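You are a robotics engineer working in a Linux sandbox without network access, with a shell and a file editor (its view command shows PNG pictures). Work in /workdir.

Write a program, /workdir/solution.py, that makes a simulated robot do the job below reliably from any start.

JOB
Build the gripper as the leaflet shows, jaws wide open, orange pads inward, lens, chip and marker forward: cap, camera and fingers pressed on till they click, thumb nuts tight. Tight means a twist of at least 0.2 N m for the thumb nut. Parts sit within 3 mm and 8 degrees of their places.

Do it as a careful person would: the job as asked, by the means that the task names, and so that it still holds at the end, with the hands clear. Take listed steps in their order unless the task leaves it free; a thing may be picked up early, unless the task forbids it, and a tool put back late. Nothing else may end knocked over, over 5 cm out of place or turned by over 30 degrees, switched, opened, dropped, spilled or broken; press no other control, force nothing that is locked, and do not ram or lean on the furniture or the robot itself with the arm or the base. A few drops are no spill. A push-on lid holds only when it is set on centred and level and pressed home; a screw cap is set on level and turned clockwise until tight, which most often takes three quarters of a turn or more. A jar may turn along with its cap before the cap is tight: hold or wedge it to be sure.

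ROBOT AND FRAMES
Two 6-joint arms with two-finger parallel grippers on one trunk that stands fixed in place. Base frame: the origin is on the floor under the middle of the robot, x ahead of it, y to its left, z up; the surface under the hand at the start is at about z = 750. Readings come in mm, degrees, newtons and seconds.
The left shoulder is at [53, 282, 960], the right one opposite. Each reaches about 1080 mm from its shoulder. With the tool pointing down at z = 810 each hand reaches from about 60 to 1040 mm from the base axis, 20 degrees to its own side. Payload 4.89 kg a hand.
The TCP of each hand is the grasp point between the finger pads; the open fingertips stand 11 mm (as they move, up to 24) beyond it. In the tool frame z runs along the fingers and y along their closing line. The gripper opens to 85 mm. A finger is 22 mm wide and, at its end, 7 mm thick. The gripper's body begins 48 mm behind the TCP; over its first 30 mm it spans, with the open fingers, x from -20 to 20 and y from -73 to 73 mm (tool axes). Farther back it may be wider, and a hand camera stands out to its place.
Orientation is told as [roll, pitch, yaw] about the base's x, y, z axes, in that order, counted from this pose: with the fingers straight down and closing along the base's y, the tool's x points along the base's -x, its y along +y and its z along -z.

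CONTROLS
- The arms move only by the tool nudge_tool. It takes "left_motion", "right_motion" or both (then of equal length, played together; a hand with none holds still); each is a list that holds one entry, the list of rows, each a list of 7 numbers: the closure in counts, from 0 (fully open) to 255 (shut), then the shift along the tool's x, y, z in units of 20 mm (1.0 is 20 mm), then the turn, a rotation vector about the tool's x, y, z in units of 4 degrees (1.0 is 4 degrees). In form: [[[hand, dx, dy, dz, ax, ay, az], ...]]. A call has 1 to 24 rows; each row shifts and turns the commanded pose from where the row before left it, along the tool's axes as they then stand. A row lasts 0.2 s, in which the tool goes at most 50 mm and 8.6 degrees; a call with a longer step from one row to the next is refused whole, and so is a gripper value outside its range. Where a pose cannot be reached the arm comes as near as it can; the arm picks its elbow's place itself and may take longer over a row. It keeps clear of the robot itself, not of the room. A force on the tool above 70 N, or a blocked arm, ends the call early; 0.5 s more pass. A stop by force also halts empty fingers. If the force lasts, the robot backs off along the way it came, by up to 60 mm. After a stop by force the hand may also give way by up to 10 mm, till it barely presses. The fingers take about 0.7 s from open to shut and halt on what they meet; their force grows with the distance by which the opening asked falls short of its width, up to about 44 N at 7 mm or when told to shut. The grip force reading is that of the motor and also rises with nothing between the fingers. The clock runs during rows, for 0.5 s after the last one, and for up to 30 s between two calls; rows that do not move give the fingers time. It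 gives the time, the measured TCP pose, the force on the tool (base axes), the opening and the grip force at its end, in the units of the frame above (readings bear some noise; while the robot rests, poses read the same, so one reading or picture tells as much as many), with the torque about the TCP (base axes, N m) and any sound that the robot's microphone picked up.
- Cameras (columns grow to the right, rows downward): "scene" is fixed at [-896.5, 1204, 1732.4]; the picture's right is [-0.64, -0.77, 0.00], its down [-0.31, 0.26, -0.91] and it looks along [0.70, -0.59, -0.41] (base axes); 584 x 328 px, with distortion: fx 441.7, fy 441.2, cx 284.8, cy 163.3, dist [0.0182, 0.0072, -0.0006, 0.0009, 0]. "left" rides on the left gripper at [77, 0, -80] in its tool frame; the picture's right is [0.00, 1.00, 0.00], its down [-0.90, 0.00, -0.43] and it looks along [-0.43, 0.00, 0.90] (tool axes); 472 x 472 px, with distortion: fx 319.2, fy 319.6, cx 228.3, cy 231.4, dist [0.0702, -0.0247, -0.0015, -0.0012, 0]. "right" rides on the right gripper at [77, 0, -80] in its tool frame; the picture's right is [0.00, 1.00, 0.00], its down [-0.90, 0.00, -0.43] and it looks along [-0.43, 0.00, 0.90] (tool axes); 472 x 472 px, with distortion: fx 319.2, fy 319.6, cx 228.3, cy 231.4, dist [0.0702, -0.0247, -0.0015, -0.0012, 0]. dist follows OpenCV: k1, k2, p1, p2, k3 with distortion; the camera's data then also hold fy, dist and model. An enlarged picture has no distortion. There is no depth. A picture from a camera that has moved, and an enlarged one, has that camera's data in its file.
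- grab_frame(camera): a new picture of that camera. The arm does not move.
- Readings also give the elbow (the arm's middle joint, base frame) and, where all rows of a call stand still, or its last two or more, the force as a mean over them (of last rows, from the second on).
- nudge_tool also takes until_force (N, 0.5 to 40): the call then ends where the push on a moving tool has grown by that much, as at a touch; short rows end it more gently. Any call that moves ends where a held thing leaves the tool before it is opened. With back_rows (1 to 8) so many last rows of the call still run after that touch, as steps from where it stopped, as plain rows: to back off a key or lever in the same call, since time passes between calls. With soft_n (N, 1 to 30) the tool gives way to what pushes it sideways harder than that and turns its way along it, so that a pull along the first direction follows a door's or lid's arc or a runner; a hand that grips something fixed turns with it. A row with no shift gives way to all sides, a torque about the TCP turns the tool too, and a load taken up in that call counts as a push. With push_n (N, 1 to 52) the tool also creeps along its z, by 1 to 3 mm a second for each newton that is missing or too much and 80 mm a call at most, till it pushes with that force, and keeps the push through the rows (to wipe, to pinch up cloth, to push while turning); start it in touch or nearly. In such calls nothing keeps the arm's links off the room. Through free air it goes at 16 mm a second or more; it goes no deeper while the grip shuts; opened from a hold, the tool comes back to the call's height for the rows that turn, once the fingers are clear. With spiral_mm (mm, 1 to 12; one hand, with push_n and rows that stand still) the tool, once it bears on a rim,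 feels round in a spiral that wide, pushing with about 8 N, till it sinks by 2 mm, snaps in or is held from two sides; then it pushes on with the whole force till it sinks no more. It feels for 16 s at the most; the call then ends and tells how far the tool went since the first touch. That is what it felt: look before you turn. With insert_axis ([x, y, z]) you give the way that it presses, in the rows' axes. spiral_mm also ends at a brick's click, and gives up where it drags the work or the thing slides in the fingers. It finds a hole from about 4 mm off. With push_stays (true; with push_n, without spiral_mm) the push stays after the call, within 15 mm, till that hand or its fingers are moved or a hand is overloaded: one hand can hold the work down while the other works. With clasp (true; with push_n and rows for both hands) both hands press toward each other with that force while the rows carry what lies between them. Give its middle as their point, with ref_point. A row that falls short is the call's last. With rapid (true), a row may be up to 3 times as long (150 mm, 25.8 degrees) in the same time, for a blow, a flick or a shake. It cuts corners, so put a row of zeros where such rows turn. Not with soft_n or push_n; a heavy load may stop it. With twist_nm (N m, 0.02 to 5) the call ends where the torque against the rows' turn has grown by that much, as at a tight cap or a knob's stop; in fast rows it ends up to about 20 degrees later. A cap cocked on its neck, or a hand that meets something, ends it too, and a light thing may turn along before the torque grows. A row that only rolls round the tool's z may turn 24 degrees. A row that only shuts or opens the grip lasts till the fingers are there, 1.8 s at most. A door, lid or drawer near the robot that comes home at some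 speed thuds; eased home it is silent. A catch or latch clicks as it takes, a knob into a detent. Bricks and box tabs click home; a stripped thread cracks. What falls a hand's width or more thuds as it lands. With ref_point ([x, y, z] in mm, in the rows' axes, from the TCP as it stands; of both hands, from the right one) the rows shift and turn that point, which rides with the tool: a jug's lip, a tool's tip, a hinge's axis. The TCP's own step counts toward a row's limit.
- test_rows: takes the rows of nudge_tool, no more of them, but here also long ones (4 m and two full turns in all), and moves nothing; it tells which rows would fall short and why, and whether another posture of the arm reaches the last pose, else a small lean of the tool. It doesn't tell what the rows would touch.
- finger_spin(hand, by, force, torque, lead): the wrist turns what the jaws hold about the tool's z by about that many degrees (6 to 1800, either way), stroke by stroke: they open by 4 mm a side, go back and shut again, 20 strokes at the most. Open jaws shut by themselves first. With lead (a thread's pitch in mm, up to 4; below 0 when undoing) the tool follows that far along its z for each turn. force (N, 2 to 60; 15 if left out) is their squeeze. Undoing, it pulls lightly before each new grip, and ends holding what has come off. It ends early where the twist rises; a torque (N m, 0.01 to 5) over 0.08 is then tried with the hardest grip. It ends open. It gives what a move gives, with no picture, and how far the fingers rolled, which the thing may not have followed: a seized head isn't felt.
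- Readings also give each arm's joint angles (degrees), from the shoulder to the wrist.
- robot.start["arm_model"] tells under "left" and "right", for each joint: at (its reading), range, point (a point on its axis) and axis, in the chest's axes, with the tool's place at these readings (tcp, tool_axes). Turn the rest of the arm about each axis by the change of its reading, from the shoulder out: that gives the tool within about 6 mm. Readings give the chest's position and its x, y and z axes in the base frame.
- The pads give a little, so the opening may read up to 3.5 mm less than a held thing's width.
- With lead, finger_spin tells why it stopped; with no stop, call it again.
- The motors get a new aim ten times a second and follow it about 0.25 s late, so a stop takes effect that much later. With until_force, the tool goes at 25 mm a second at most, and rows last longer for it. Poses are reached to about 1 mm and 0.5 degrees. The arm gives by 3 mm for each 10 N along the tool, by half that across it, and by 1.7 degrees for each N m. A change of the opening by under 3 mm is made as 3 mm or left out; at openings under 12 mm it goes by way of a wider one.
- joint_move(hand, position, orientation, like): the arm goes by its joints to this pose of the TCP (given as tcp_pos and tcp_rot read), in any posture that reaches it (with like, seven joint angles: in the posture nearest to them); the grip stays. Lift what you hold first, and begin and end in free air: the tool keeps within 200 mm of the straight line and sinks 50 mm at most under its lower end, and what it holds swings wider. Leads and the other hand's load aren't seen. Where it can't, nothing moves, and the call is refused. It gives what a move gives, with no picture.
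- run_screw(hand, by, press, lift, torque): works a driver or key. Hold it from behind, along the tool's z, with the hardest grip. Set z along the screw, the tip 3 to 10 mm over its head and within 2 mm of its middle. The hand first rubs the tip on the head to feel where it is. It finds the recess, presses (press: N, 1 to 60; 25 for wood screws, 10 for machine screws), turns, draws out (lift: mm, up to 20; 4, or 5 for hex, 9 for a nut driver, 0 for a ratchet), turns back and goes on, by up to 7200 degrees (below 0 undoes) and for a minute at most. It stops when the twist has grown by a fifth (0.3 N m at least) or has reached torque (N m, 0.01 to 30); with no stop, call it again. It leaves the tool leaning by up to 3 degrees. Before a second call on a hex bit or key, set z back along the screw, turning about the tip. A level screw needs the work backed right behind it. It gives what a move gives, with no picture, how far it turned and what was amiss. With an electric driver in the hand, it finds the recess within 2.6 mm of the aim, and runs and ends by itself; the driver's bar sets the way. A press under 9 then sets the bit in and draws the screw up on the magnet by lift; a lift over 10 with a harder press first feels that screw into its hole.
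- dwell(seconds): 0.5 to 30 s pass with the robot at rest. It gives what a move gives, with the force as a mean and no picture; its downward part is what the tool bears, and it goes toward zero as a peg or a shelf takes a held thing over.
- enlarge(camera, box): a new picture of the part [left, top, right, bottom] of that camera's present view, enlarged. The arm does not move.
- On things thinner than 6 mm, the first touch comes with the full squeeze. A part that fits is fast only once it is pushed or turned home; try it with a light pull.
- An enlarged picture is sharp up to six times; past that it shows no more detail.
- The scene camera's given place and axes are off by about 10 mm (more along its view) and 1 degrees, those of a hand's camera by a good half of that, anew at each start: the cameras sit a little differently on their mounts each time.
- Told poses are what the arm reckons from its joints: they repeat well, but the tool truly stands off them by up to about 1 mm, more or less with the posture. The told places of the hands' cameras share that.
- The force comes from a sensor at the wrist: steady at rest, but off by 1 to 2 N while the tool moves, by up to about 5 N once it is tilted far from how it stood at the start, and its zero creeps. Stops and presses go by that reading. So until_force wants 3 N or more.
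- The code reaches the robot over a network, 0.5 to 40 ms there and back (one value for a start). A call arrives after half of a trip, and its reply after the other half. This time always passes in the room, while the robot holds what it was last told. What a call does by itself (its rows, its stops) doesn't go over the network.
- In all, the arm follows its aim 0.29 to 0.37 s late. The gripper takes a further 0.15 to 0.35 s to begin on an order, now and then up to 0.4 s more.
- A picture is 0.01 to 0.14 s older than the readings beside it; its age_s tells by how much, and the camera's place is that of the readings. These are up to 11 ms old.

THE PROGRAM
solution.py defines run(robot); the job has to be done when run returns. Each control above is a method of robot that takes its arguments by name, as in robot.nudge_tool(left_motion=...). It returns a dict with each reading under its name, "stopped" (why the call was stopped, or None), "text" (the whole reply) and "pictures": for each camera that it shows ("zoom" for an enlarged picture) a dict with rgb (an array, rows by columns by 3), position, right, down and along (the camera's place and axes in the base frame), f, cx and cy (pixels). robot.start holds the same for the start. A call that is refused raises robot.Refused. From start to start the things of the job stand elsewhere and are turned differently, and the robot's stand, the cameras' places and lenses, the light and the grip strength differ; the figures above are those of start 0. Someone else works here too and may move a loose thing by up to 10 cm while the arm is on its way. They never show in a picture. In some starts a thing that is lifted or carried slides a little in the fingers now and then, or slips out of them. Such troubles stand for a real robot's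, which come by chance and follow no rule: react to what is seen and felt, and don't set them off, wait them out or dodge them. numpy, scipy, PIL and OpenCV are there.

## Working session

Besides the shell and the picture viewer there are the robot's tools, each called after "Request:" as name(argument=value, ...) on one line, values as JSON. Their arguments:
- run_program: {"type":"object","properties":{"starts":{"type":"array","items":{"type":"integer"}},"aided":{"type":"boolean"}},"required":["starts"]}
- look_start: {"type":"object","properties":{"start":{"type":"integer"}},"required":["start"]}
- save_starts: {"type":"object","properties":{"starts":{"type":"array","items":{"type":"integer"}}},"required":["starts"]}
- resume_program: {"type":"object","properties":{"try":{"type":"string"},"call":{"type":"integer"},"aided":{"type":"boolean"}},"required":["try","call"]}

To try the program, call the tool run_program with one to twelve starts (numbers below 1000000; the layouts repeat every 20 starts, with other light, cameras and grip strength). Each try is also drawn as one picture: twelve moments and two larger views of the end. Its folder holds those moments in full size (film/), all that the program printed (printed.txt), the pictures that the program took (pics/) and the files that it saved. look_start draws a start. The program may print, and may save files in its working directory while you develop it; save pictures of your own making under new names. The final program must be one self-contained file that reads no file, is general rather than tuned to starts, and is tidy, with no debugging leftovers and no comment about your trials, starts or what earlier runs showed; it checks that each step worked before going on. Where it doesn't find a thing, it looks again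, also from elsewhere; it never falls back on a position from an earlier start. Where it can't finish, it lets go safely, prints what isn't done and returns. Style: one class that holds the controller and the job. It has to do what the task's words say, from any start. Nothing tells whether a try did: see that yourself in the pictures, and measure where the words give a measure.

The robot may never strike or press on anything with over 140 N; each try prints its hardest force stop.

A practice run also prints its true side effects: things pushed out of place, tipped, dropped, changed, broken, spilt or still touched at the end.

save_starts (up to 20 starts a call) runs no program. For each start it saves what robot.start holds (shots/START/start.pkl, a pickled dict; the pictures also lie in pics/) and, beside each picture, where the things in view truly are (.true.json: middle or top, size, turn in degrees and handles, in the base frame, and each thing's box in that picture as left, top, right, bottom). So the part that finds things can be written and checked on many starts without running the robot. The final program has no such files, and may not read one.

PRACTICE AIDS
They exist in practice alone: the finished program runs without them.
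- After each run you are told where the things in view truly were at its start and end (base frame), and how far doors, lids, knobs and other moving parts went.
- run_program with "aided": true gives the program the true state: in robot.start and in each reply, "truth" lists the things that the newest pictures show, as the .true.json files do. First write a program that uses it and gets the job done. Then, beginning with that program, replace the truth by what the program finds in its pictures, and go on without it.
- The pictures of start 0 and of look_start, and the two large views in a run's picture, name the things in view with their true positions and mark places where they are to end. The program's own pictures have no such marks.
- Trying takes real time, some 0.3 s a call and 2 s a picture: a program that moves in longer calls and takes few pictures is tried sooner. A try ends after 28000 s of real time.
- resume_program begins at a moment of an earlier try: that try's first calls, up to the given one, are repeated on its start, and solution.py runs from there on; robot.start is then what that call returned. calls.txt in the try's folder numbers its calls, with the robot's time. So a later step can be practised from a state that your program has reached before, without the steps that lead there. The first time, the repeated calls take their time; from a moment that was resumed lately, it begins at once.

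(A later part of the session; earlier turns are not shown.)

Request:
run_program(starts=[210,211,212,213,214,215,216,217,218,219,222,228])

```text
start 210: the program ran to its end; ended at 3772 s after 3041 calls; force stops 0; side effects: none; picture: runs/017_start210/film.png
truly, at the start (base frame, mm): gripper body middle [699.0, 93.0, 789.0], turned -154.0 degrees; gear motor middle [623.0, 481.0, 780.0], turned -80.0 degrees; pinion gear middle [769.0, 434.0, 764.0], turned 111.0 degrees; gear rack middle [700.0, 447.0, 774.0], turned -88.0 degrees; guide roller middle [764.0, 490.0, 764.0], turned -68.0 degrees; cover strip middle [588.0, -64.0, 761.0], turned -175.0 degrees; rubber fingertip middle [849.0, -212.0, 760.0], turned -16.0 degrees; gear rack middle [706.0, 326.0, 774.0], turned -88.0 degrees; guide roller middle [712.0, 524.0, 756.0], turned 68.0 degrees; cover strip middle [676.0, -142.0, 763.0], turned -90.0 degrees; rubber fingertip middle [686.0, -300.0, 774.0], turned -132.0 degrees; marker tile middle [730.0, -260.0, 785.0], turned -90.0 degrees; driver card middle [788.0, -260.0, 785.0], turned -90.0 degrees; shaft cap middle [647.0, 320.0, 765.0], turned -38.0 degrees; thumb nut middle [796.0, 356.0, 765.0], turned 141.0 degrees; gripper finger middle [610.0, -262.0, 769.0], turned -35.0 degrees
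truly, at the end (base frame, mm): gripper body middle [694.0, 94.0, 789.0], turned -157.0 degrees; gear motor middle [693.0, 97.0, 794.0], turned -157.0 degrees; pinion gear middle [693.0, 97.0, 802.0], turned 25.0 degrees; gear rack middle [717.0, 118.0, 812.0], turned 23.0 degrees; cover strip middle [707.0, 63.0, 814.0], turned -157.0 degrees; rubber fingertip middle [849.0, -212.0, 760.0], turned -16.0 degrees; gear rack middle [669.0, 77.0, 812.0], turned -156.0 degrees; cover strip middle [678.0, 131.0, 814.0], turned -157.0 degrees; rubber fingertip middle [686.0, -300.0, 774.0], turned -132.0 degrees; marker tile middle [730.0, -260.0, 785.0], turned -90.0 degrees; driver card middle [788.0, -260.0, 785.0], turned -90.0 degrees; shaft cap middle [693.0, 97.0, 815.0], turned -100.0 degrees; thumb nut middle [678.0, 131.0, 826.0], turned 43.0 degrees; gripper finger middle [610.0, -262.0, 769.0], turned -35.0 degrees; thumb nut middle [654.0, 255.0, 761.0], turned 161.0 degrees; gripper finger middle [725.0, -212.0, 769.0], turned 38.0 degrees
Trouble with the front rack: a rack is no longer where it was
Trouble with the rear cover: no grasp of the cover is free
Trouble with the rear cover: no grasp of the cover is free
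Trouble with the front nut: the front nut does not get tight
Trouble with the front nut: the front nut does not get tight
Trouble with the front nut: the front nut does not get tight
Trouble with the front nut: the front nut does not get tight
Trouble with the front nut: the front nut does not get tight
Trouble with the front nut: the front nut does not get tight
Trouble with the front nut: the front nut does not get tight
Trouble with the front nut: the front nut does not get tight
Not done: front nut, rear nut, camera, driver card, marker tile, left finger, right finger, left fingertip, right fingertip.
t 3771.9

start 211: the program ran to its end; ended at 4013 s after 3056 calls; force stops 0; side effects: none; picture: runs/017_start211/film.png
truly, at the start (base frame, mm): gripper body middle [607.0, -28.0, 789.0], turned -32.0 degrees; gear motor middle [551.0, 357.0, 777.0], turned -80.0 degrees; pinion gear middle [590.0, 226.0, 764.0], turned -76.0 degrees; gear rack middle [661.0, 293.0, 774.0], turned -86.0 degrees; guide roller middle [749.0, 258.0, 764.0], turned -163.0 degrees; cover strip middle [547.0, -230.0, 763.0], turned -104.0 degrees; rubber fingertip middle [506.0, -337.0, 760.0], turned -25.0 degrees; gear rack middle [756.0, 339.0, 774.0], turned -22.0 degrees; guide roller middle [545.0, 243.0, 764.0], turned -165.0 degrees; cover strip middle [626.0, -292.0, 763.0], turned -90.0 degrees; rubber fingertip middle [744.0, -332.0, 774.0], turned -95.0 degrees; marker tile middle [680.0, -410.0, 785.0], turned -90.0 degrees; driver card middle [738.0, -410.0, 785.0], turned -90.0 degrees; shaft cap middle [578.0, 131.0, 765.0], turned 87.0 degrees; thumb nut middle [568.0, 295.0, 765.0], turned 78.0 degrees; gripper finger middle [690.0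, -281.0, 769.0], turned -113.0 degrees
truly, at the end (base frame, mm): gripper body middle [603.0, -29.0, 789.0], turned -42.0 degrees; gear motor middle [601.0, -31.0, 794.0], turned 138.0 degrees; pinion gear middle [601.0, -31.0, 802.0], turned -41.0 degrees; gear rack middle [573.0, -19.0, 812.0], turned 138.0 degrees; cover strip middle [626.0, -4.0, 814.0], turned 138.0 degrees; rubber fingertip middle [506.0, -337.0, 760.0], turned -25.0 degrees; gear rack middle [631.0, -44.0, 812.0], turned -42.0 degrees; cover strip middle [576.0, -59.0, 814.0], turned -42.0 degrees; rubber fingertip middle [744.0, -332.0, 774.0], turned -95.0 degrees; marker tile middle [680.0, -410.0, 785.0], turned -90.0 degrees; driver card middle [738.0, -410.0, 785.0], turned -90.0 degrees; shaft cap middle [601.0, -31.0, 815.0], turned 142.0 degrees; thumb nut middle [568.0, 295.0, 765.0], turned 78.0 degrees; gripper finger middle [690.0, -281.0, 769.0], turned -113.0 degrees; thumb nut middle [577.0, -59.0, 826.0], turned 109.0 degrees; gripper finger middle [651.0, -435.0, 769.0], turned 34.0 degrees
Trouble with the motor: the motor has been moved
Trouble with the rear rack: the left hand was stopped on its way: stopped in row 5 (left hand): the held thing left the tool; the commanded pose is now the measured one
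Trouble with the rear rack: the left hand was stopped on its way: stopped in row 9 (left hand): the held thing left the tool; the commanded pose is now the measured one
Trouble with the front nut: the front nut does not get tight
Trouble with the front nut: the front nut does not get tight
Trouble with the front nut: the front nut does not get tight
Trouble with the front nut: the front nut does not get tight
Trouble with the front nut: the front nut does not get tight
Trouble with the front nut: the front nut does not get tight
Trouble with the front nut: the front nut does not get tight
Trouble with the front nut: the front nut does not get tight
Not done: front nut, rear nut, camera, driver card, marker tile, left finger, right finger, left fingertip, right fingertip.
t 4013.2

start 212: the program ran to its end; ended at 2841 s after 2102 calls; force stops 0; side effects: none; picture: runs/017_start212/film.png
truly, at the start (base frame, mm): gripper body middle [704.0, 57.0, 789.0], turned 162.0 degrees; gear motor middle [622.0, 493.0, 780.0], turned -10.0 degrees; pinion gear middle [608.0, 432.0, 764.0], turned 29.0 degrees; gear rack middle [725.0, 444.0, 774.0], turned -96.0 degrees; guide roller middle [793.0, 462.0, 764.0], turned -122.0 degrees; cover strip middle [593.0, -302.0, 763.0], turned -81.0 degrees; rubber fingertip middle [719.0, -335.0, 761.0], turned -175.0 degrees; gear rack middle [669.0, 246.0, 769.0], turned 15.0 degrees; guide roller middle [777.0, 432.0, 764.0], turned -179.0 degrees; cover strip middle [676.0, -142.0, 763.0], turned -90.0 degrees; rubber fingertip middle [786.0, -201.0, 774.0], turned -156.0 degrees; marker tile middle [730.0, -260.0, 785.0], turned -90.0 degrees; driver card middle [788.0, -260.0, 785.0], turned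 -90.0 degrees; shaft cap middle [566.0, 265.0, 757.0], turned 159.0 degrees; thumb nut middle [792.0, 354.0, 765.0], turned -96.0 degrees; gripper finger middle [561.0, -87.0, 761.0], turned -11.0 degrees
truly, at the end (base frame, mm): gripper body middle [703.0, 58.0, 789.0], turned 159.0 degrees; gear motor middle [705.0, 60.0, 794.0], turned -111.0 degrees; pinion gear middle [705.0, 60.0, 802.0], turned 69.0 degrees; gear rack middle [673.0, 62.0, 812.0], turned 159.0 degrees; cover strip middle [718.0, 95.0, 814.0], turned -21.0 degrees; rubber fingertip middle [719.0, -335.0, 761.0], turned -175.0 degrees; gear rack middle [736.0, 58.0, 812.0], turned -21.0 degrees; cover strip middle [691.0, 26.0, 814.0], turned 159.0 degrees; rubber fingertip middle [786.0, -201.0, 774.0], turned -156.0 degrees; marker tile middle [730.0, -260.0, 785.0], turned -90.0 degrees; driver card middle [788.0, -260.0, 785.0], turned -90.0 degrees; shaft cap middle [705.0, 60.0, 815.0], turned 69.0 degrees; thumb nut middle [792.0, 354.0, 765.0], turned -96.0 degrees; gripper finger middle [561.0, -87.0, 761.0], turned -11.0 degrees; thumb nut middle [717.0, 95.0, 826.0], turned 20.0 degrees; gripper finger middle [723.0, -151.0, 769.0], turned 144.0 degrees
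Trouble with the rear roller: the fingers missed the roller
Trouble with the front nut: the front nut does not get tight
Trouble with the front nut: no grasp of the nut is free
Trouble with the front nut: the front nut does not get tight
Trouble with the front nut: the front nut does not get tight
Trouble with the front nut: no grasp of the nut is free
Trouble with the front nut: the front nut does not get tight
Trouble with the front nut: the front nut does not get tight
Trouble with the front nut: no grasp of the nut is free
Not done: front nut, rear nut, camera, driver card, marker tile, left finger, right finger, left fingertip, right fingertip.
t 2841.2

start 213: the program ran to its end; ended at 3544 s after 2978 calls; force stops 0; side effects: none; picture: runs/017_start213/film.png
truly, at the start (base frame, mm): gripper body middle [555.0, -35.0, 789.0], turned -169.0 degrees; gear motor middle [525.0, 409.0, 780.0], turned 35.0 degrees; pinion gear middle [483.0, 282.0, 764.0], turned 117.0 degrees; gear rack middle [622.0, 414.0, 774.0], turned -61.0 degrees; guide roller middle [535.0, 340.0, 764.0], turned 114.0 degrees; cover strip middle [485.0, -261.0, 763.0], turned -81.0 degrees; rubber fingertip middle [733.0, -319.0, 766.0], turned 84.0 degrees; gear rack middle [540.0, 194.0, 774.0], turned 79.0 degrees; guide roller middle [485.0, 336.0, 764.0], turned 104.0 degrees; cover strip middle [564.0, -255.0, 763.0], turned -97.0 degrees; rubber fingertip middle [565.0, -358.0, 774.0], turned 89.0 degrees; marker tile middle [624.0, -357.0, 785.0], turned -91.0 degrees; driver card middle [683.0, -357.0, 785.0], turned -91.0 degrees; shaft cap middle [710.0, 334.0, 765.0], turned -38.0 degrees; thumb nut middle [684.0, 275.0, 765.0], turned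 -92.0 degrees; gripper finger middle [702.0, -419.0, 765.0], turned 104.0 degrees
truly, at the end (base frame, mm): gripper body middle [552.0, -33.0, 789.0], turned -172.0 degrees; gear motor middle [551.0, -30.0, 794.0], turned -82.0 degrees; pinion gear middle [551.0, -30.0, 802.0], turned 11.0 degrees; gear rack middle [579.0, -16.0, 812.0], turned 7.0 degrees; cover strip middle [547.0, 7.0, 814.0], turned 7.0 degrees; rubber fingertip middle [733.0, -319.0, 766.0], turned 84.0 degrees; gear rack middle [523.0, -44.0, 812.0], turned -173.0 degrees; cover strip middle [556.0, -66.0, 814.0], turned -172.0 degrees; rubber fingertip middle [565.0, -358.0, 774.0], turned 89.0 degrees; marker tile middle [624.0, -357.0, 785.0], turned -91.0 degrees; driver card middle [683.0, -357.0, 785.0], turned -91.0 degrees; shaft cap middle [551.0, -30.0, 815.0], turned -116.0 degrees; thumb nut middle [546.0, 7.0, 826.0], turned 152.0 degrees; gripper finger middle [702.0, -419.0, 765.0], turned 104.0 degrees; thumb nut middle [739.0, 195.0, 763.0], turned -84.0 degrees; gripper finger middle [623.0, -246.0, 769.0], turned 96.0 degrees
Trouble with the front nut: the front nut does not get tight
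Trouble with the front nut: the front nut does not get tight
Trouble with the front nut: the front nut does not get tight
Trouble with the front nut: the front nut does not get tight
Trouble with the front nut: the front nut does not get tight
Trouble with the front nut: the front nut does not get tight
Trouble with the front nut: the front nut does not get tight
Trouble with the front nut: the front nut does not get tight
Not done: front nut, rear nut, camera, driver card, marker tile, left finger, right finger, left fingertip, right fingertip.
t 3543.6

start 214: the program ran to its end; ended at 3834 s after 2954 calls; force stops 0; side effects: none; picture: runs/017_start214/film.png
truly, at the start (base frame, mm): gripper body middle [474.0, -80.0, 789.0], turned -34.0 degrees; gear motor middle [434.0, 289.0, 780.0], turned -31.0 degrees; pinion gear middle [438.0, 197.0, 764.0], turned -42.0 degrees; gear rack middle [551.0, 259.0, 774.0], turned 42.0 degrees; guide roller middle [629.0, 199.0, 764.0], turned -105.0 degrees; cover strip middle [432.0, -485.0, 763.0], turned 163.0 degrees; rubber fingertip middle [520.0, -506.0, 774.0], turned 78.0 degrees; gear rack middle [528.0, 133.0, 774.0], turned 173.0 degrees; guide roller middle [640.0, 274.0, 764.0], turned 149.0 degrees; cover strip middle [526.0, -342.0, 763.0], turned -90.0 degrees; rubber fingertip middle [472.0, -402.0, 774.0], turned 170.0 degrees; marker tile middle [580.0, -460.0, 785.0], turned -90.0 degrees; driver card middle [638.0, -460.0, 785.0], turned -90.0 degrees; shaft cap middle [442.0, 62.0, 762.0], turned -51.0 degrees; thumb nut middle [605.0, 159.0, 765.0], turned 27.0 degrees; gripper finger middle [416.0, -404.0, 767.0], turned 132.0 degrees
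truly, at the end (base frame, mm): gripper body middle [468.0, -84.0, 789.0], turned -44.0 degrees; gear motor middle [466.0, -85.0, 794.0], turned -134.0 degrees; pinion gear middle [466.0, -86.0, 802.0], turned -134.0 degrees; gear rack middle [494.0, -100.0, 812.0], turned -44.0 degrees; cover strip middle [491.0, -59.0, 814.0], turned 136.0 degrees; rubber fingertip middle [520.0, -506.0, 774.0], turned 78.0 degrees; gear rack middle [437.0, -71.0, 812.0], turned 136.0 degrees; cover strip middle [440.0, -112.0, 814.0], turned -44.0 degrees; rubber fingertip middle [472.0, -402.0, 774.0], turned 170.0 degrees; marker tile middle [580.0, -460.0, 785.0], turned -90.0 degrees; driver card middle [638.0, -460.0, 785.0], turned -90.0 degrees; shaft cap middle [466.0, -85.0, 815.0], turned -102.0 degrees; thumb nut middle [605.0, 159.0, 765.0], turned 27.0 degrees; gripper finger middle [416.0, -404.0, 767.0], turned 133.0 degrees; thumb nut middle [440.0, -112.0, 826.0], turned -97.0 degrees; gripper finger middle [578.0, -396.0, 769.0], turned -179.0 degrees
Trouble with the front nut: the front nut does not get tight
Trouble with the front nut: the front nut does not get tight
Trouble with the front nut: the front nut does not get tight
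Trouble with the front nut: the front nut does not get tight
Trouble with the front nut: the front nut does not get tight
Trouble with the front nut: the front nut does not get tight
Trouble with the front nut: the front nut does not get tight
Trouble with the front nut: the front nut does not get tight
Not done: front nut, rear nut, camera, driver card, marker tile, left finger, right finger, left fingertip, right fingertip.
t 3834.4

start 215: the program ran to its end; ended at 3779 s after 2994 calls; force stops 0; side effects: none; picture: runs/017_start215/film.png
truly, at the start (base frame, mm): gripper body middle [592.0, -40.0, 789.0], turned 8.0 degrees; gear motor middle [512.0, 324.0, 780.0], turned 179.0 degrees; pinion gear middle [495.0, 216.0, 764.0], turned 61.0 degrees; gear rack middle [606.0, 303.0, 774.0], turned -90.0 degrees; guide roller middle [620.0, 374.0, 756.0], turned -179.0 degrees; cover strip middle [518.0, -292.0, 763.0], turned -90.0 degrees; rubber fingertip middle [481.0, -267.0, 774.0], turned -178.0 degrees; gear rack middle [606.0, 181.0, 774.0], turned -90.0 degrees; guide roller middle [652.0, 301.0, 764.0], turned -162.0 degrees; cover strip middle [576.0, -292.0, 763.0], turned -90.0 degrees; rubber fingertip middle [525.0, -444.0, 774.0], turned -168.0 degrees; marker tile middle [630.0, -410.0, 785.0], turned -90.0 degrees; driver card middle [688.0, -410.0, 785.0], turned -90.0 degrees; shaft cap middle [459.0, 147.0, 760.0], turned 102.0 degrees; thumb nut middle [705.0, 367.0, 761.0], turned -177.0 degrees; gripper finger middle [662.0, -226.0, 769.0], turned 135.0 degrees
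truly, at the end (base frame, mm): gripper body middle [587.0, -43.0, 789.0], turned -4.0 degrees; gear motor middle [587.0, -45.0, 794.0], turned 86.0 degrees; pinion gear middle [587.0, -45.0, 802.0], turned -4.0 degrees; gear rack middle [617.0, -38.0, 812.0], turned -4.0 degrees; cover strip middle [589.0, -9.0, 814.0], turned -4.0 degrees; rubber fingertip middle [481.0, -267.0, 774.0], turned -178.0 degrees; gear rack middle [556.0, -54.0, 812.0], turned 176.0 degrees; cover strip middle [584.0, -83.0, 814.0], turned -4.0 degrees; rubber fingertip middle [525.0, -444.0, 774.0], turned -168.0 degrees; marker tile middle [630.0, -410.0, 785.0], turned -90.0 degrees; driver card middle [688.0, -410.0, 785.0], turned -90.0 degrees; shaft cap middle [587.0, -45.0, 815.0], turned 87.0 degrees; thumb nut middle [705.0, 367.0, 761.0], turned -177.0 degrees; gripper finger middle [662.0, -226.0, 769.0], turned 135.0 degrees; thumb nut middle [584.0, -82.0, 826.0], turned 105.0 degrees; gripper finger middle [542.0, -387.0, 769.0], turned 162.0 degrees
Trouble with the front nut: the front nut does not get tight
Trouble with the front nut: the front nut does not get tight
Trouble with the front nut: the front nut does not get tight
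Trouble with the front nut: the front nut does not get tight
Trouble with the front nut: the front nut does not get tight
Trouble with the front nut: the front nut does not get tight
Trouble with the front nut: the front nut does not get tight
Trouble with the front nut: the front nut does not get tight
Not done: front nut, rear nut, camera, driver card, marker tile, left finger, right finger, left fingertip, right fingertip.
t 3778.9

start 216: the program ran to its end; ended at 4236 s after 3042 calls; force stops 0; side effects: none; picture: runs/017_start216/film.png
truly, at the start (base frame, mm): gripper body middle [598.0, 18.0, 789.0], turned 17.0 degrees; gear motor middle [546.0, 401.0, 780.0], turned -119.0 degrees; pinion gear middle [538.0, 303.0, 764.0], turned -85.0 degrees; gear rack middle [669.0, 331.0, 774.0], turned 80.0 degrees; guide roller middle [620.0, 413.0, 760.0], turned -161.0 degrees; cover strip middle [526.0, -400.0, 762.0], turned -74.0 degrees; rubber fingertip middle [494.0, -176.0, 761.0], turned 110.0 degrees; gear rack middle [634.0, 220.0, 774.0], turned -99.0 degrees; guide roller middle [626.0, 354.0, 764.0], turned -158.0 degrees; cover strip middle [626.0, -242.0, 763.0], turned -90.0 degrees; rubber fingertip middle [710.0, -384.0, 774.0], turned 179.0 degrees; marker tile middle [680.0, -360.0, 785.0], turned -90.0 degrees; driver card middle [738.0, -360.0, 785.0], turned -90.0 degrees; shaft cap middle [761.0, 178.0, 760.0], turned -101.0 degrees; thumb nut middle [734.0, 381.0, 765.0], turned 40.0 degrees; gripper finger middle [518.0, -276.0, 765.0], turned -163.0 degrees
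truly, at the end (base frame, mm): gripper body middle [595.0, 15.0, 789.0], turned 7.0 degrees; gear motor middle [596.0, 13.0, 794.0], turned -173.0 degrees; pinion gear middle [596.0, 13.0, 802.0], turned -169.0 degrees; gear rack middle [567.0, -1.0, 812.0], turned -173.0 degrees; cover strip middle [600.0, -24.0, 814.0], turned 7.0 degrees; rubber fingertip middle [494.0, -176.0, 761.0], turned 110.0 degrees; gear rack middle [623.0, 26.0, 812.0], turned 7.0 degrees; cover strip middle [591.0, 49.0, 814.0], turned -173.0 degrees; rubber fingertip middle [710.0, -384.0, 774.0], turned 179.0 degrees; marker tile middle [680.0, -360.0, 785.0], turned -90.0 degrees; driver card middle [738.0, -360.0, 785.0], turned -90.0 degrees; shaft cap middle [596.0, 13.0, 815.0], turned -4.0 degrees; thumb nut middle [734.0, 381.0, 765.0], turned 40.0 degrees; gripper finger middle [518.0, -276.0, 765.0], turned -163.0 degrees; thumb nut middle [600.0, -24.0, 826.0], turned 161.0 degrees; gripper finger middle [682.0, -267.0, 794.0], turned -90.0 degrees
Trouble with the front rack: the front rack does not sit right
Trouble with the front nut: the front nut does not get tight
Trouble with the front nut: the front nut does not get tight
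Trouble with the front nut: the front nut does not get tight
Trouble with the front nut: the front nut does not get tight
Trouble with the front nut: the front nut does not get tight
Trouble with the front nut: the front nut does not get tight
Trouble with the front nut: the front nut does not get tight
Trouble with the front nut: the front nut does not get tight
Not done: front nut, rear nut, camera, driver card, marker tile, left finger, right finger, left fingertip, right fingertip.
t 4235.9

start 217: the program ran to its end; ended at 3883 s after 2942 calls; force stops 0; side effects: none; picture: runs/017_start217/film.png
truly, at the start (base frame, mm): gripper body middle [492.0, -55.0, 789.0], turned 9.0 degrees; gear motor middle [459.0, 365.0, 778.0], turned 94.0 degrees; pinion gear middle [500.0, 270.0, 764.0], turned 170.0 degrees; gear rack middle [558.0, 304.0, 774.0], turned -86.0 degrees; guide roller middle [612.0, 264.0, 764.0], turned 118.0 degrees; cover strip middle [435.0, -320.0, 763.0], turned 116.0 degrees; rubber fingertip middle [683.0, -325.0, 766.0], turned 0.0 degrees; gear rack middle [451.0, 136.0, 774.0], turned -96.0 degrees; guide roller middle [450.0, 281.0, 764.0], turned -76.0 degrees; cover strip middle [526.0, -292.0, 763.0], turned -90.0 degrees; rubber fingertip middle [516.0, -429.0, 774.0], turned 170.0 degrees; marker tile middle [580.0, -410.0, 785.0], turned -90.0 degrees; driver card middle [638.0, -410.0, 785.0], turned -90.0 degrees; shaft cap middle [631.0, 107.0, 757.0], turned 116.0 degrees; thumb nut middle [643.0, 373.0, 761.0], turned 38.0 degrees; gripper finger middle [433.0, -451.0, 769.0], turned -107.0 degrees
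truly, at the end (base frame, mm): gripper body middle [490.0, -58.0, 789.0], turned 0.0 degrees; gear motor middle [490.0, -61.0, 794.0], turned -1.0 degrees; pinion gear middle [490.0, -61.0, 802.0], turned 90.0 degrees; gear rack middle [460.0, -71.0, 812.0], turned 179.0 degrees; cover strip middle [490.0, -24.0, 814.0], turned 180.0 degrees; rubber fingertip middle [683.0, -325.0, 766.0], turned 0.0 degrees; gear rack middle [520.0, -52.0, 812.0], turned 0.0 degrees; cover strip middle [489.0, -98.0, 814.0], turned 0.0 degrees; rubber fingertip middle [516.0, -429.0, 774.0], turned 170.0 degrees; marker tile middle [580.0, -410.0, 785.0], turned -90.0 degrees; driver card middle [638.0, -410.0, 785.0], turned -90.0 degrees; shaft cap middle [490.0, -61.0, 815.0], turned 118.0 degrees; thumb nut middle [643.0, 373.0, 761.0], turned 38.0 degrees; gripper finger middle [433.0, -451.0, 769.0], turned -107.0 degrees; thumb nut middle [490.0, -98.0, 826.0], turned 157.0 degrees; gripper finger middle [625.0, -309.0, 769.0], turned 42.0 degrees
Trouble with the front rack: a rack is no longer where it was
Trouble with the front nut: the front nut does not get tight
Trouble with the front nut: the front nut does not get tight
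Trouble with the front nut: the front nut does not get tight
Trouble with the front nut: the front nut does not get tight
Trouble with the front nut: the front nut does not get tight
Trouble with the front nut: the front nut does not get tight
Trouble with the front nut: the front nut does not get tight
Trouble with the front nut: the front nut does not get tight
Not done: front nut, rear nut, camera, driver card, marker tile, left finger, right finger, left fingertip, right fingertip.
t 3882.9

start 218: the program ran to its end; ended at 1150 s after 756 calls; force stops 0; side effects: none; picture: runs/017_start218/film.png
truly, at the start (base frame, mm): gripper body middle [475.0, -102.0, 789.0], turned 89.0 degrees; gear motor middle [425.0, 307.0, 780.0], turned -115.0 degrees; pinion gear middle [388.0, 198.0, 764.0], turned -133.0 degrees; gear rack middle [613.0, 230.0, 774.0], turned 167.0 degrees; guide roller middle [521.0, 203.0, 764.0], turned 141.0 degrees; cover strip middle [398.0, -271.0, 763.0], turned -51.0 degrees; rubber fingertip middle [514.0, -306.0, 774.0], turned -158.0 degrees; gear rack middle [432.0, 113.0, 774.0], turned 161.0 degrees; guide roller middle [549.0, 321.0, 758.0], turned -177.0 degrees; cover strip middle [476.0, -427.0, 763.0], turned -101.0 degrees; rubber fingertip middle [575.0, -389.0, 774.0], turned -176.0 degrees; marker tile middle [520.0, -460.0, 785.0], turned -97.0 degrees; driver card middle [578.0, -467.0, 785.0], turned -97.0 degrees; shaft cap middle [597.0, 56.0, 757.0], turned 1.0 degrees; thumb nut middle [582.0, 170.0, 765.0], turned -90.0 degrees; gripper finger middle [633.0, -413.0, 763.0], turned -158.0 degrees
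truly, at the end (base frame, mm): gripper body middle [475.0, -102.0, 789.0], turned 89.0 degrees; gear motor middle [477.0, -102.0, 794.0], turned -91.0 degrees; pinion gear middle [472.0, -66.0, 805.0], turned -108.0 degrees; gear rack middle [613.0, 230.0, 774.0], turned 167.0 degrees; guide roller middle [514.0, -103.0, 802.0], turned 96.0 degrees; gear rack middle [432.0, 113.0, 774.0], turned 161.0 degrees; cover strip middle [476.0, -427.0, 763.0], turned -101.0 degrees; rubber fingertip middle [575.0, -389.0, 774.0], turned -176.0 degrees; marker tile middle [520.0, -460.0, 785.0], turned -97.0 degrees; driver card middle [578.0, -467.0, 785.0], turned -97.0 degrees; shaft cap middle [597.0, 56.0, 757.0], turned 1.0 degrees; thumb nut middle [582.0, 170.0, 765.0], turned -90.0 degrees; gripper finger middle [633.0, -413.0, 763.0], turned -158.0 degrees; thumb nut middle [582.0, 108.0, 765.0], turned -90.0 degrees; gripper finger middle [534.0, -368.0, 794.0], turned -97.0 degrees; wrist camera middle [392.0, -366.0, 765.0], turned 115.0 degrees
Trouble with the pinion: the left hand was stopped on its way: stopped in row 9 (left hand): the held thing left the tool; the commanded pose is now the measured one
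Trouble with the pinion: no pinion is in sight
Trouble with the pinion: no pinion is in sight
Trouble with the pinion: no pinion is in sight
Trouble with the pinion: no pinion is in sight
Trouble with the pinion: no pinion is in sight
Trouble with the pinion: no pinion is in sight
Trouble with the pinion: no pinion is in sight
Not done: pinion, front rack, rear rack, front cover, rear cover, cap, front nut, rear nut, camera, driver card, marker tile, left finger, right finger, left fingertip, right fingertip.
t 1150.0

start 219: the program ran to its end; ended at 3840 s after 3001 calls; force stops 0; side effects: none; picture: runs/017_start219/film.png
truly, at the start (base frame, mm): gripper body middle [614.0, -65.0, 789.0], turned -151.0 degrees; gear motor middle [725.0, 378.0, 777.0], turned -126.0 degrees; pinion gear middle [558.0, 241.0, 764.0], turned 9.0 degrees; gear rack middle [588.0, 332.0, 774.0], turned 89.0 degrees; guide roller middle [645.0, 205.0, 764.0], turned -9.0 degrees; cover strip middle [522.0, -344.0, 761.0], turned -104.0 degrees; rubber fingertip middle [768.0, -427.0, 774.0], turned -168.0 degrees; gear rack middle [671.0, 100.0, 772.0], turned 139.0 degrees; guide roller middle [748.0, 259.0, 764.0], turned -1.0 degrees; cover strip middle [626.0, -292.0, 763.0], turned -90.0 degrees; rubber fingertip middle [602.0, -397.0, 774.0], turned 99.0 degrees; marker tile middle [680.0, -410.0, 785.0], turned -90.0 degrees; driver card middle [738.0, -410.0, 785.0], turned -90.0 degrees; shaft cap middle [801.0, 160.0, 760.0], turned 79.0 degrees; thumb nut middle [742.0, 221.0, 765.0], turned -89.0 degrees; gripper finger middle [585.0, -491.0, 760.0], turned 9.0 degrees
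truly, at the end (base frame, mm): gripper body middle [610.0, -63.0, 789.0], turned -156.0 degrees; gear motor middle [609.0, -60.0, 794.0], turned 114.0 degrees; pinion gear middle [609.0, -60.0, 802.0], turned -64.0 degrees; gear rack middle [633.0, -39.0, 812.0], turned 23.0 degrees; cover strip middle [623.0, -94.0, 814.0], turned -156.0 degrees; rubber fingertip middle [768.0, -427.0, 774.0], turned -168.0 degrees; cover strip middle [595.0, -26.0, 814.0], turned 24.0 degrees; rubber fingertip middle [602.0, -397.0, 774.0], turned 99.0 degrees; marker tile middle [680.0, -410.0, 785.0], turned -90.0 degrees; driver card middle [738.0, -410.0, 785.0], turned -90.0 degrees; shaft cap middle [609.0, -60.0, 815.0], turned -164.0 degrees; thumb nut middle [594.0, -26.0, 826.0], turned 178.0 degrees; gripper finger middle [585.0, -491.0, 760.0], turned 9.0 degrees; thumb nut middle [769.0, 304.0, 765.0], turned -124.0 degrees; gripper finger middle [687.0, -363.0, 769.0], turned 33.0 degrees; wrist camera middle [733.0, -467.0, 764.0], turned -72.0 degrees
truly, parts that move: table scale tare button slides from 0 (shut) to 2 (open) mm: -0 at the start, -0 to -0 on the way, -0 at the end; test lamp switch turns from -7 (shut) to 7 (open) degrees: 7 at the start, 7 to 7 on the way, 7 at the end
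Trouble with the front roller: the roller was stopped or lost on its way: stopped in row 7 (left hand): the held thing left the tool; the commanded pose is now the measured one
Trouble with the front nut: the front nut does not get tight
Trouble with the front nut: the front nut does not get tight
Trouble with the front nut: the front nut does not get tight
Trouble with the front nut: the front nut does not get tight
Trouble with the front nut: the front nut does not get tight
Trouble with the front nut: the front nut does not get tight
Trouble with the front nut: the front nut does not get tight
Trouble with the front nut: the front nut does not get tight
Not done: front nut, rear nut, camera, driver card, marker tile, left finger, right finger, left fingertip, right fingertip.
t 3840.5

start 222: the program ran to its end; ended at 4055 s after 3000 calls; force stops 0; side effects: none; picture: runs/017_start222/film.png
truly, at the start (base frame, mm): gripper body middle [590.0, -78.0, 789.0], turned -146.0 degrees; gear motor middle [557.0, 376.0, 777.0], turned -120.0 degrees; pinion gear middle [652.0, 323.0, 764.0], turned 73.0 degrees; gear rack middle [738.0, 365.0, 773.0], turned 25.0 degrees; guide roller middle [514.0, 289.0, 758.0], turned -94.0 degrees; cover strip middle [522.0, -294.0, 762.0], turned -43.0 degrees; rubber fingertip middle [504.0, -410.0, 761.0], turned -85.0 degrees; gear rack middle [576.0, 96.0, 771.0], turned 83.0 degrees; guide roller middle [640.0, 271.0, 764.0], turned 153.0 degrees; cover strip middle [626.0, -292.0, 763.0], turned -90.0 degrees; rubber fingertip middle [603.0, -422.0, 774.0], turned 175.0 degrees; marker tile middle [680.0, -410.0, 785.0], turned -90.0 degrees; driver card middle [738.0, -410.0, 785.0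], turned -90.0 degrees; shaft cap middle [662.0, 179.0, 765.0], turned -92.0 degrees; thumb nut middle [728.0, 296.0, 765.0], turned -65.0 degrees; gripper finger middle [790.0, -399.0, 761.0], turned -157.0 degrees
truly, at the end (base frame, mm): gripper body middle [585.0, -78.0, 789.0], turned -148.0 degrees; gear motor middle [583.0, -76.0, 794.0], turned 122.0 degrees; pinion gear middle [584.0, -76.0, 802.0], turned 32.0 degrees; gear rack middle [563.0, -101.0, 812.0], turned -148.0 degrees; cover strip middle [603.0, -107.0, 814.0], turned 32.0 degrees; rubber fingertip middle [504.0, -410.0, 761.0], turned -85.0 degrees; gear rack middle [604.0, -52.0, 812.0], turned 32.0 degrees; cover strip middle [564.0, -44.0, 814.0], turned 32.0 degrees; rubber fingertip middle [603.0, -422.0, 774.0], turned 175.0 degrees; marker tile middle [680.0, -410.0, 785.0], turned -90.0 degrees; driver card middle [738.0, -410.0, 785.0], turned -90.0 degrees; shaft cap middle [583.0, -76.0, 815.0], turned -125.0 degrees; thumb nut middle [564.0, -45.0, 826.0], turned -159.0 degrees; gripper finger middle [790.0, -399.0, 761.0], turned -157.0 degrees; thumb nut middle [683.0, 112.0, 761.0], turned 174.0 degrees; gripper finger middle [710.0, -363.0, 769.0], turned 20.0 degrees
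Trouble with the rear roller: the left hand was stopped on its way: stopped in row 3 (left hand): the held thing left the tool; the commanded pose is now the measured one
Trouble with the rear roller: the fingers missed the roller
Trouble with the front nut: the front nut does not get tight
Trouble with the front nut: the front nut does not get tight
Trouble with the front nut: the front nut does not get tight
Trouble with the front nut: the front nut does not get tight
Trouble with the front nut: the front nut does not get tight
Trouble with the front nut: the front nut does not get tight
Trouble with the front nut: the front nut does not get tight
Trouble with the front nut: the front nut does not get tight
Not done: front nut, rear nut, camera, driver card, marker tile, left finger, right finger, left fingertip, right fingertip.
t 4054.7

start 228: the program ran to its end; ended at 1917 s after 1297 calls; force stops 0; side effects: none; picture: runs/017_start228/film.png
truly, at the start (base frame, mm): gripper body middle [561.0, -116.0, 789.0], turned -94.0 degrees; gear motor middle [576.0, 241.0, 780.0], turned 66.0 degrees; pinion gear middle [693.0, 162.0, 764.0], turned -106.0 degrees; gear rack middle [541.0, 169.0, 774.0], turned -165.0 degrees; guide roller middle [651.0, 247.0, 764.0], turned 25.0 degrees; cover strip middle [472.0, -306.0, 762.0], turned 4.0 degrees; rubber fingertip middle [484.0, -535.0, 760.0], turned -102.0 degrees; gear rack middle [614.0, 54.0, 772.0], turned 103.0 degrees; guide roller middle [469.0, 286.0, 758.0], turned 92.0 degrees; cover strip middle [576.0, -342.0, 763.0], turned -90.0 degrees; rubber fingertip middle [553.0, -450.0, 774.0], turned 138.0 degrees; marker tile middle [630.0, -460.0, 785.0], turned -90.0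 degrees; driver card middle [688.0, -460.0, 785.0], turned -90.0 degrees; shaft cap middle [492.0, 45.0, 757.0], turned -142.0 degrees; thumb nut middle [706.0, 317.0, 761.0], turned -67.0 degrees; gripper finger middle [733.0, -323.0, 761.0], turned -168.0 degrees
truly, at the end (base frame, mm): gripper body middle [561.0, -116.0, 789.0], turned -95.0 degrees; gear motor middle [558.0, -116.0, 794.0], turned 85.0 degrees; pinion gear middle [558.0, -116.0, 802.0], turned -92.0 degrees; gear rack middle [565.0, -147.0, 812.0], turned -95.0 degrees; cover strip middle [596.0, -119.0, 814.0], turned 85.0 degrees; rubber fingertip middle [554.0, -169.0, 876.0], turned -95.0 degrees; gear rack middle [551.0, -87.0, 812.0], turned 85.0 degrees; cover strip middle [521.0, -112.0, 814.0], turned 85.0 degrees; rubber fingertip middle [562.0, -64.0, 876.0], turned 86.0 degrees; marker tile middle [508.0, -66.0, 797.0], turned -95.0 degrees; driver card middle [499.0, -155.0, 797.0], turned -95.0 degrees; shaft cap middle [558.0, -116.0, 815.0], turned -105.0 degrees; thumb nut middle [595.0, -119.0, 826.0], turned 114.0 degrees; gripper finger middle [553.0, -175.0, 844.0], turned -95.0 degrees; thumb nut middle [522.0, -112.0, 826.0], turned -1.0 degrees; gripper finger middle [563.0, -58.0, 844.0], turned 85.0 degrees
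Trouble with the rear rack: the fingers missed the rack
Trouble with the rear nut: the rear nut does not get tight
The gripper is built.
t 1917.1
```

```bash
cd /workdir; awk '/===== front nut/{p=1} p' runs/017_start213/log.txt | cut -c1-200 | head -75
```

```text
===== front nut 323 488.0 cpu 74
@323
330/496 inspect nut 0.68 0.77 0.77 [0.26 0.26] [683.35 275.88 766.33] 0.70 floor 0.73 #63
330/496 plan left True cost 0.16 0.00 0.02 tilt 0.00 0.13 w 26.60 37.60 
332/499 pregrasp 0.72 [-0.02 -0.38 -0.06 0.02 0.09 -0.77] #64
336/505   grip 26.90 26.60 42.20 [0.20 -0.30 0.10] [ 0.08 -0.18 -0.36 -0.2 -0.02 -0. ] 
340/511   base 0.69 [-0.28 -0.39 -0.01 0.02 -0.01 0.04] #65
340/511   load 0.61 [ 0.2  0.14 0.15 0.05 0.18 -0.1 ] #66
340/511   correct [-0.03 0.14 0.33 -0.25 -0.29 0.01] 
342/513   down 6.14 True [1.00 -0.10 0.10] 
343/516   run 150.19 [ 0.88 -0.35 -0.3 ] True [0.02 0.10 0.02] [-0.20 0.70 5.30] 26.20 
348/526   run 460.17 [-0.52 -0.25 -2.9 ] True [0.08 0.07 0.02] [0.10 1.50 4.40] 26.20 
353/538   run 770.21 [-0.42 -0.35 -3.6 ] True [0.05 0.05 0.02] [-2.90 0.00 2.50] 26.90 
358/550   run 1080.24 [-0.42 -0.05 -4.1 ] True [0.08 0.09 0.01] [-3.80 -0.50 5.30] 26.90 
363/561   run 1390.14 [ 0.18 -0.45 -5.8 ] True [0.01 0.15 0.03] [-2.00 -3.20 4.30] 25.90 
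368/573   run 1700.61 [-0.62 -0.15 -6.5 ] True [0.01 0.17 0.02] [-4.10 -4.00 5.10] 26.90 
373/585   run 2010.94 [-0.22 -0.05 -7.2 ] True [0.08 0.07 0.01] [-4.50 -3.80 5.40] 26.90 
   STOP nudge_tool stopped in row 9 (left hand): the torque grew by the amount asked; the commanded pose is now the measured one
378/595   run 2177.66 [ 0.38  0.05 -8.3 ] False [0.06 0.09 -0.18] [-1.00 1.60 -0.10] 25.90 
   STOP nudge_tool stopped in row 8 (left hand): the torque grew by the amount asked; the commanded pose is now the measured one
384/604   tighten 0.02 [0.00 0.05 -0.27] -132.24 43.40 None 
386/606   tighten 0.02 [0.03 0.06 0.25] -130.80 43.30 None 
388/608   tighten 0.02 [0.14 0.07 0.30] -128.94 42.90 None 
390/610   tighten 0.02 [0.04 0.15 0.23] -126.98 42.90 None 
392/612   tighten 0.02 [-0.03 0.03 0.39] -125.02 42.30 None 
   STOP nudge_tool stopped in row 2 (left hand): the torque grew by the amount asked; the commanded pose is now the measured one
396/615   run 2180.37 [ 0.38  0.35 -6.4 ] False [0.03 0.08 -0.23] [0.80 -0.10 -0.20] 25.90 
   STOP nudge_tool stopped in row 3 (left hand): the torque grew by the amount asked; the commanded pose is now the measured one
402/622   tighten 0.02 [-0.04 -0.02 -0.26] -151.33 42.20 None 
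404/624   tighten 0.02 [-0.04 0.07 0.34] -149.86 43.00 None 
406/626   tighten 0.02 [-0.02 0.18 0.39] -148.03 42.70 None 
408/628   tighten 0.02 [0.00 0.16 0.48] -146.14 43.20 None 
410/630   tighten 0.02 [0.12 0.03 0.44] -144.15 43.00 None 
   STOP nudge_tool stopped in row 2 (left hand): the torque grew by the amount asked; the commanded pose is now the measured one
414/633   run 2182.27 [ 0.08  0.65 -5.9 ] False [-0.01 0.06 -0.19] [0.50 0.20 0.00] 26.90 
   STOP nudge_tool stopped in row 4 (left hand): the torque grew by the amount asked; the commanded pose is now the measured one
420/640   tighten 0.02 [-0.03 0.02 -0.21] -148.62 43.40 None 
422/642   tighten 0.02 [-0.06 0.04 0.38] -147.18 42.80 None 
424/644   tighten 0.02 [-0.04 0.08 0.43] -145.39 42.60 None 
426/646   tighten 0.02 [-0.01 -0.09 0.46] -143.48 42.70 None 
428/648   tighten 0.02 [0.05 -0.04 0.41] -141.52 43.50 None 
   STOP nudge_tool stopped in row 2 (left hand): the torque grew by the amount asked; the commanded pose is now the measured one
432/652   run 2183.85 [ 0.68 -0.15 -6.  ] False [0.00 0.04 -0.20] [0.60 0.10 0.00] 26.90 
   STOP nudge_tool stopped in row 5 (left hand): the torque grew by the amount asked; the commanded pose is now the measured one
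438/659   tighten 0.02 [0.02 0.04 -0.14] -145.23 42.90 None 
440/661   tighten 0.02 [0.04 0.02 0.46] -143.90 42.60 None 
442/663   tighten 0.02 [0.07 0.04 0.48] -142.08 43.30 None 
444/665   tighten 0.02 [0.02 0.05 0.43] -140.11 42.60 None 
446/667   tighten 0.02 [0.03 0.15 0.36] -138.13 43.00 None 
   STOP nudge_tool stopped in row 2 (left hand): the torque grew by the amount asked; the commanded pose is now the measured one
450/670   run 2187.09 [ 0.18  0.35 -6.6 ] False [0.00 0.10 -0.25] [0.80 0.20 0.20] 26.90 
   STOP nudge_tool stopped in row 4 (left hand): the torque grew by the amount asked; the commanded pose is now the measured one
456/678   tighten 0.02 [-0.02 0.03 -0.24] -145.10 42.30 None 
458/680   tighten 0.02 [0.01 0.04 0.35] -143.68 42.90 None 
460/682   tighten 0.02 [-0.01 0.11 0.42] -141.89 42.60 None 
462/684   tighten 0.02 [0.09 0.05 0.47] -140.00 42.60 None 
464/686   tighten 0.02 [0.01 0.01 0.40] -138.03 42.90 None 
   STOP nudge_tool stopped in row 2 (left hand): the torque grew by the amount asked; the commanded pose is now the measured one
468/689   run 2188.42 [ 0.18  0.55 -5.8 ] False [-0.02 0.03 -0.20] [0.60 0.30 -0.10] 26.90 
   STOP nudge_tool stopped in row 4 (left hand): the torque grew by the amount asked; the commanded pose is now the measured one
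474/696   tighten 0.01 [-0.01 0.01 -0.27] -143.75 42.90 None 
476/698   tighten 0.01 [0.00 -0.03 0.33] -142.22 43.40 None 
478/700   tighten 0.01 [-0.02 0.06 0.45] -140.39 42.30 None 
480/702   tighten 0.01 [0.01 0.04 0.49] -138.47 43.30 None 
482/704   tighten 0.01 [0.01 0.08 0.43] -136.53 43.20 None 
   STOP nudge_tool stopped in row 2 (left hand): the torque grew by the amount asked; the commanded pose is now the measured one
486/708   run 2213.67 [ 0.48  0.65 -6.8 ] False [-0.05 0.00 -0.02] [0.50 0.50 0.20] 26.20 
   STOP nudge_tool stopped in row 5 (left hand): the torque grew by the amount asked; the commanded pose is now the measured one
492/716   tighten 0.01 [-0.01 0.01 -0.26] -142.01 42.50 None 
494/718   tighten 0.01 [-0.05 0.03 0.35] -140.65 42.60 None 
496/720   tighten 0.01 [0.02 0.12 0.42] -138.88 42.90 None 
498/722   tighten 0.01 [0.03 -0.07 0.48] -136.99 42.70 None 
500/724   tighten 0.01 [-0.01 0.09 0.43] -135.02 43.80 None 
   STOP nudge_tool stopped in row 2 (left hand): the torque grew by the amount asked; the commanded pose is now the measured one
504/727   run 2215.35 [ 0.68 -0.15 -6.3 ] False [0.03 0.02 -0.18] [0.50 -0.10 -0.60] 26.90 
```

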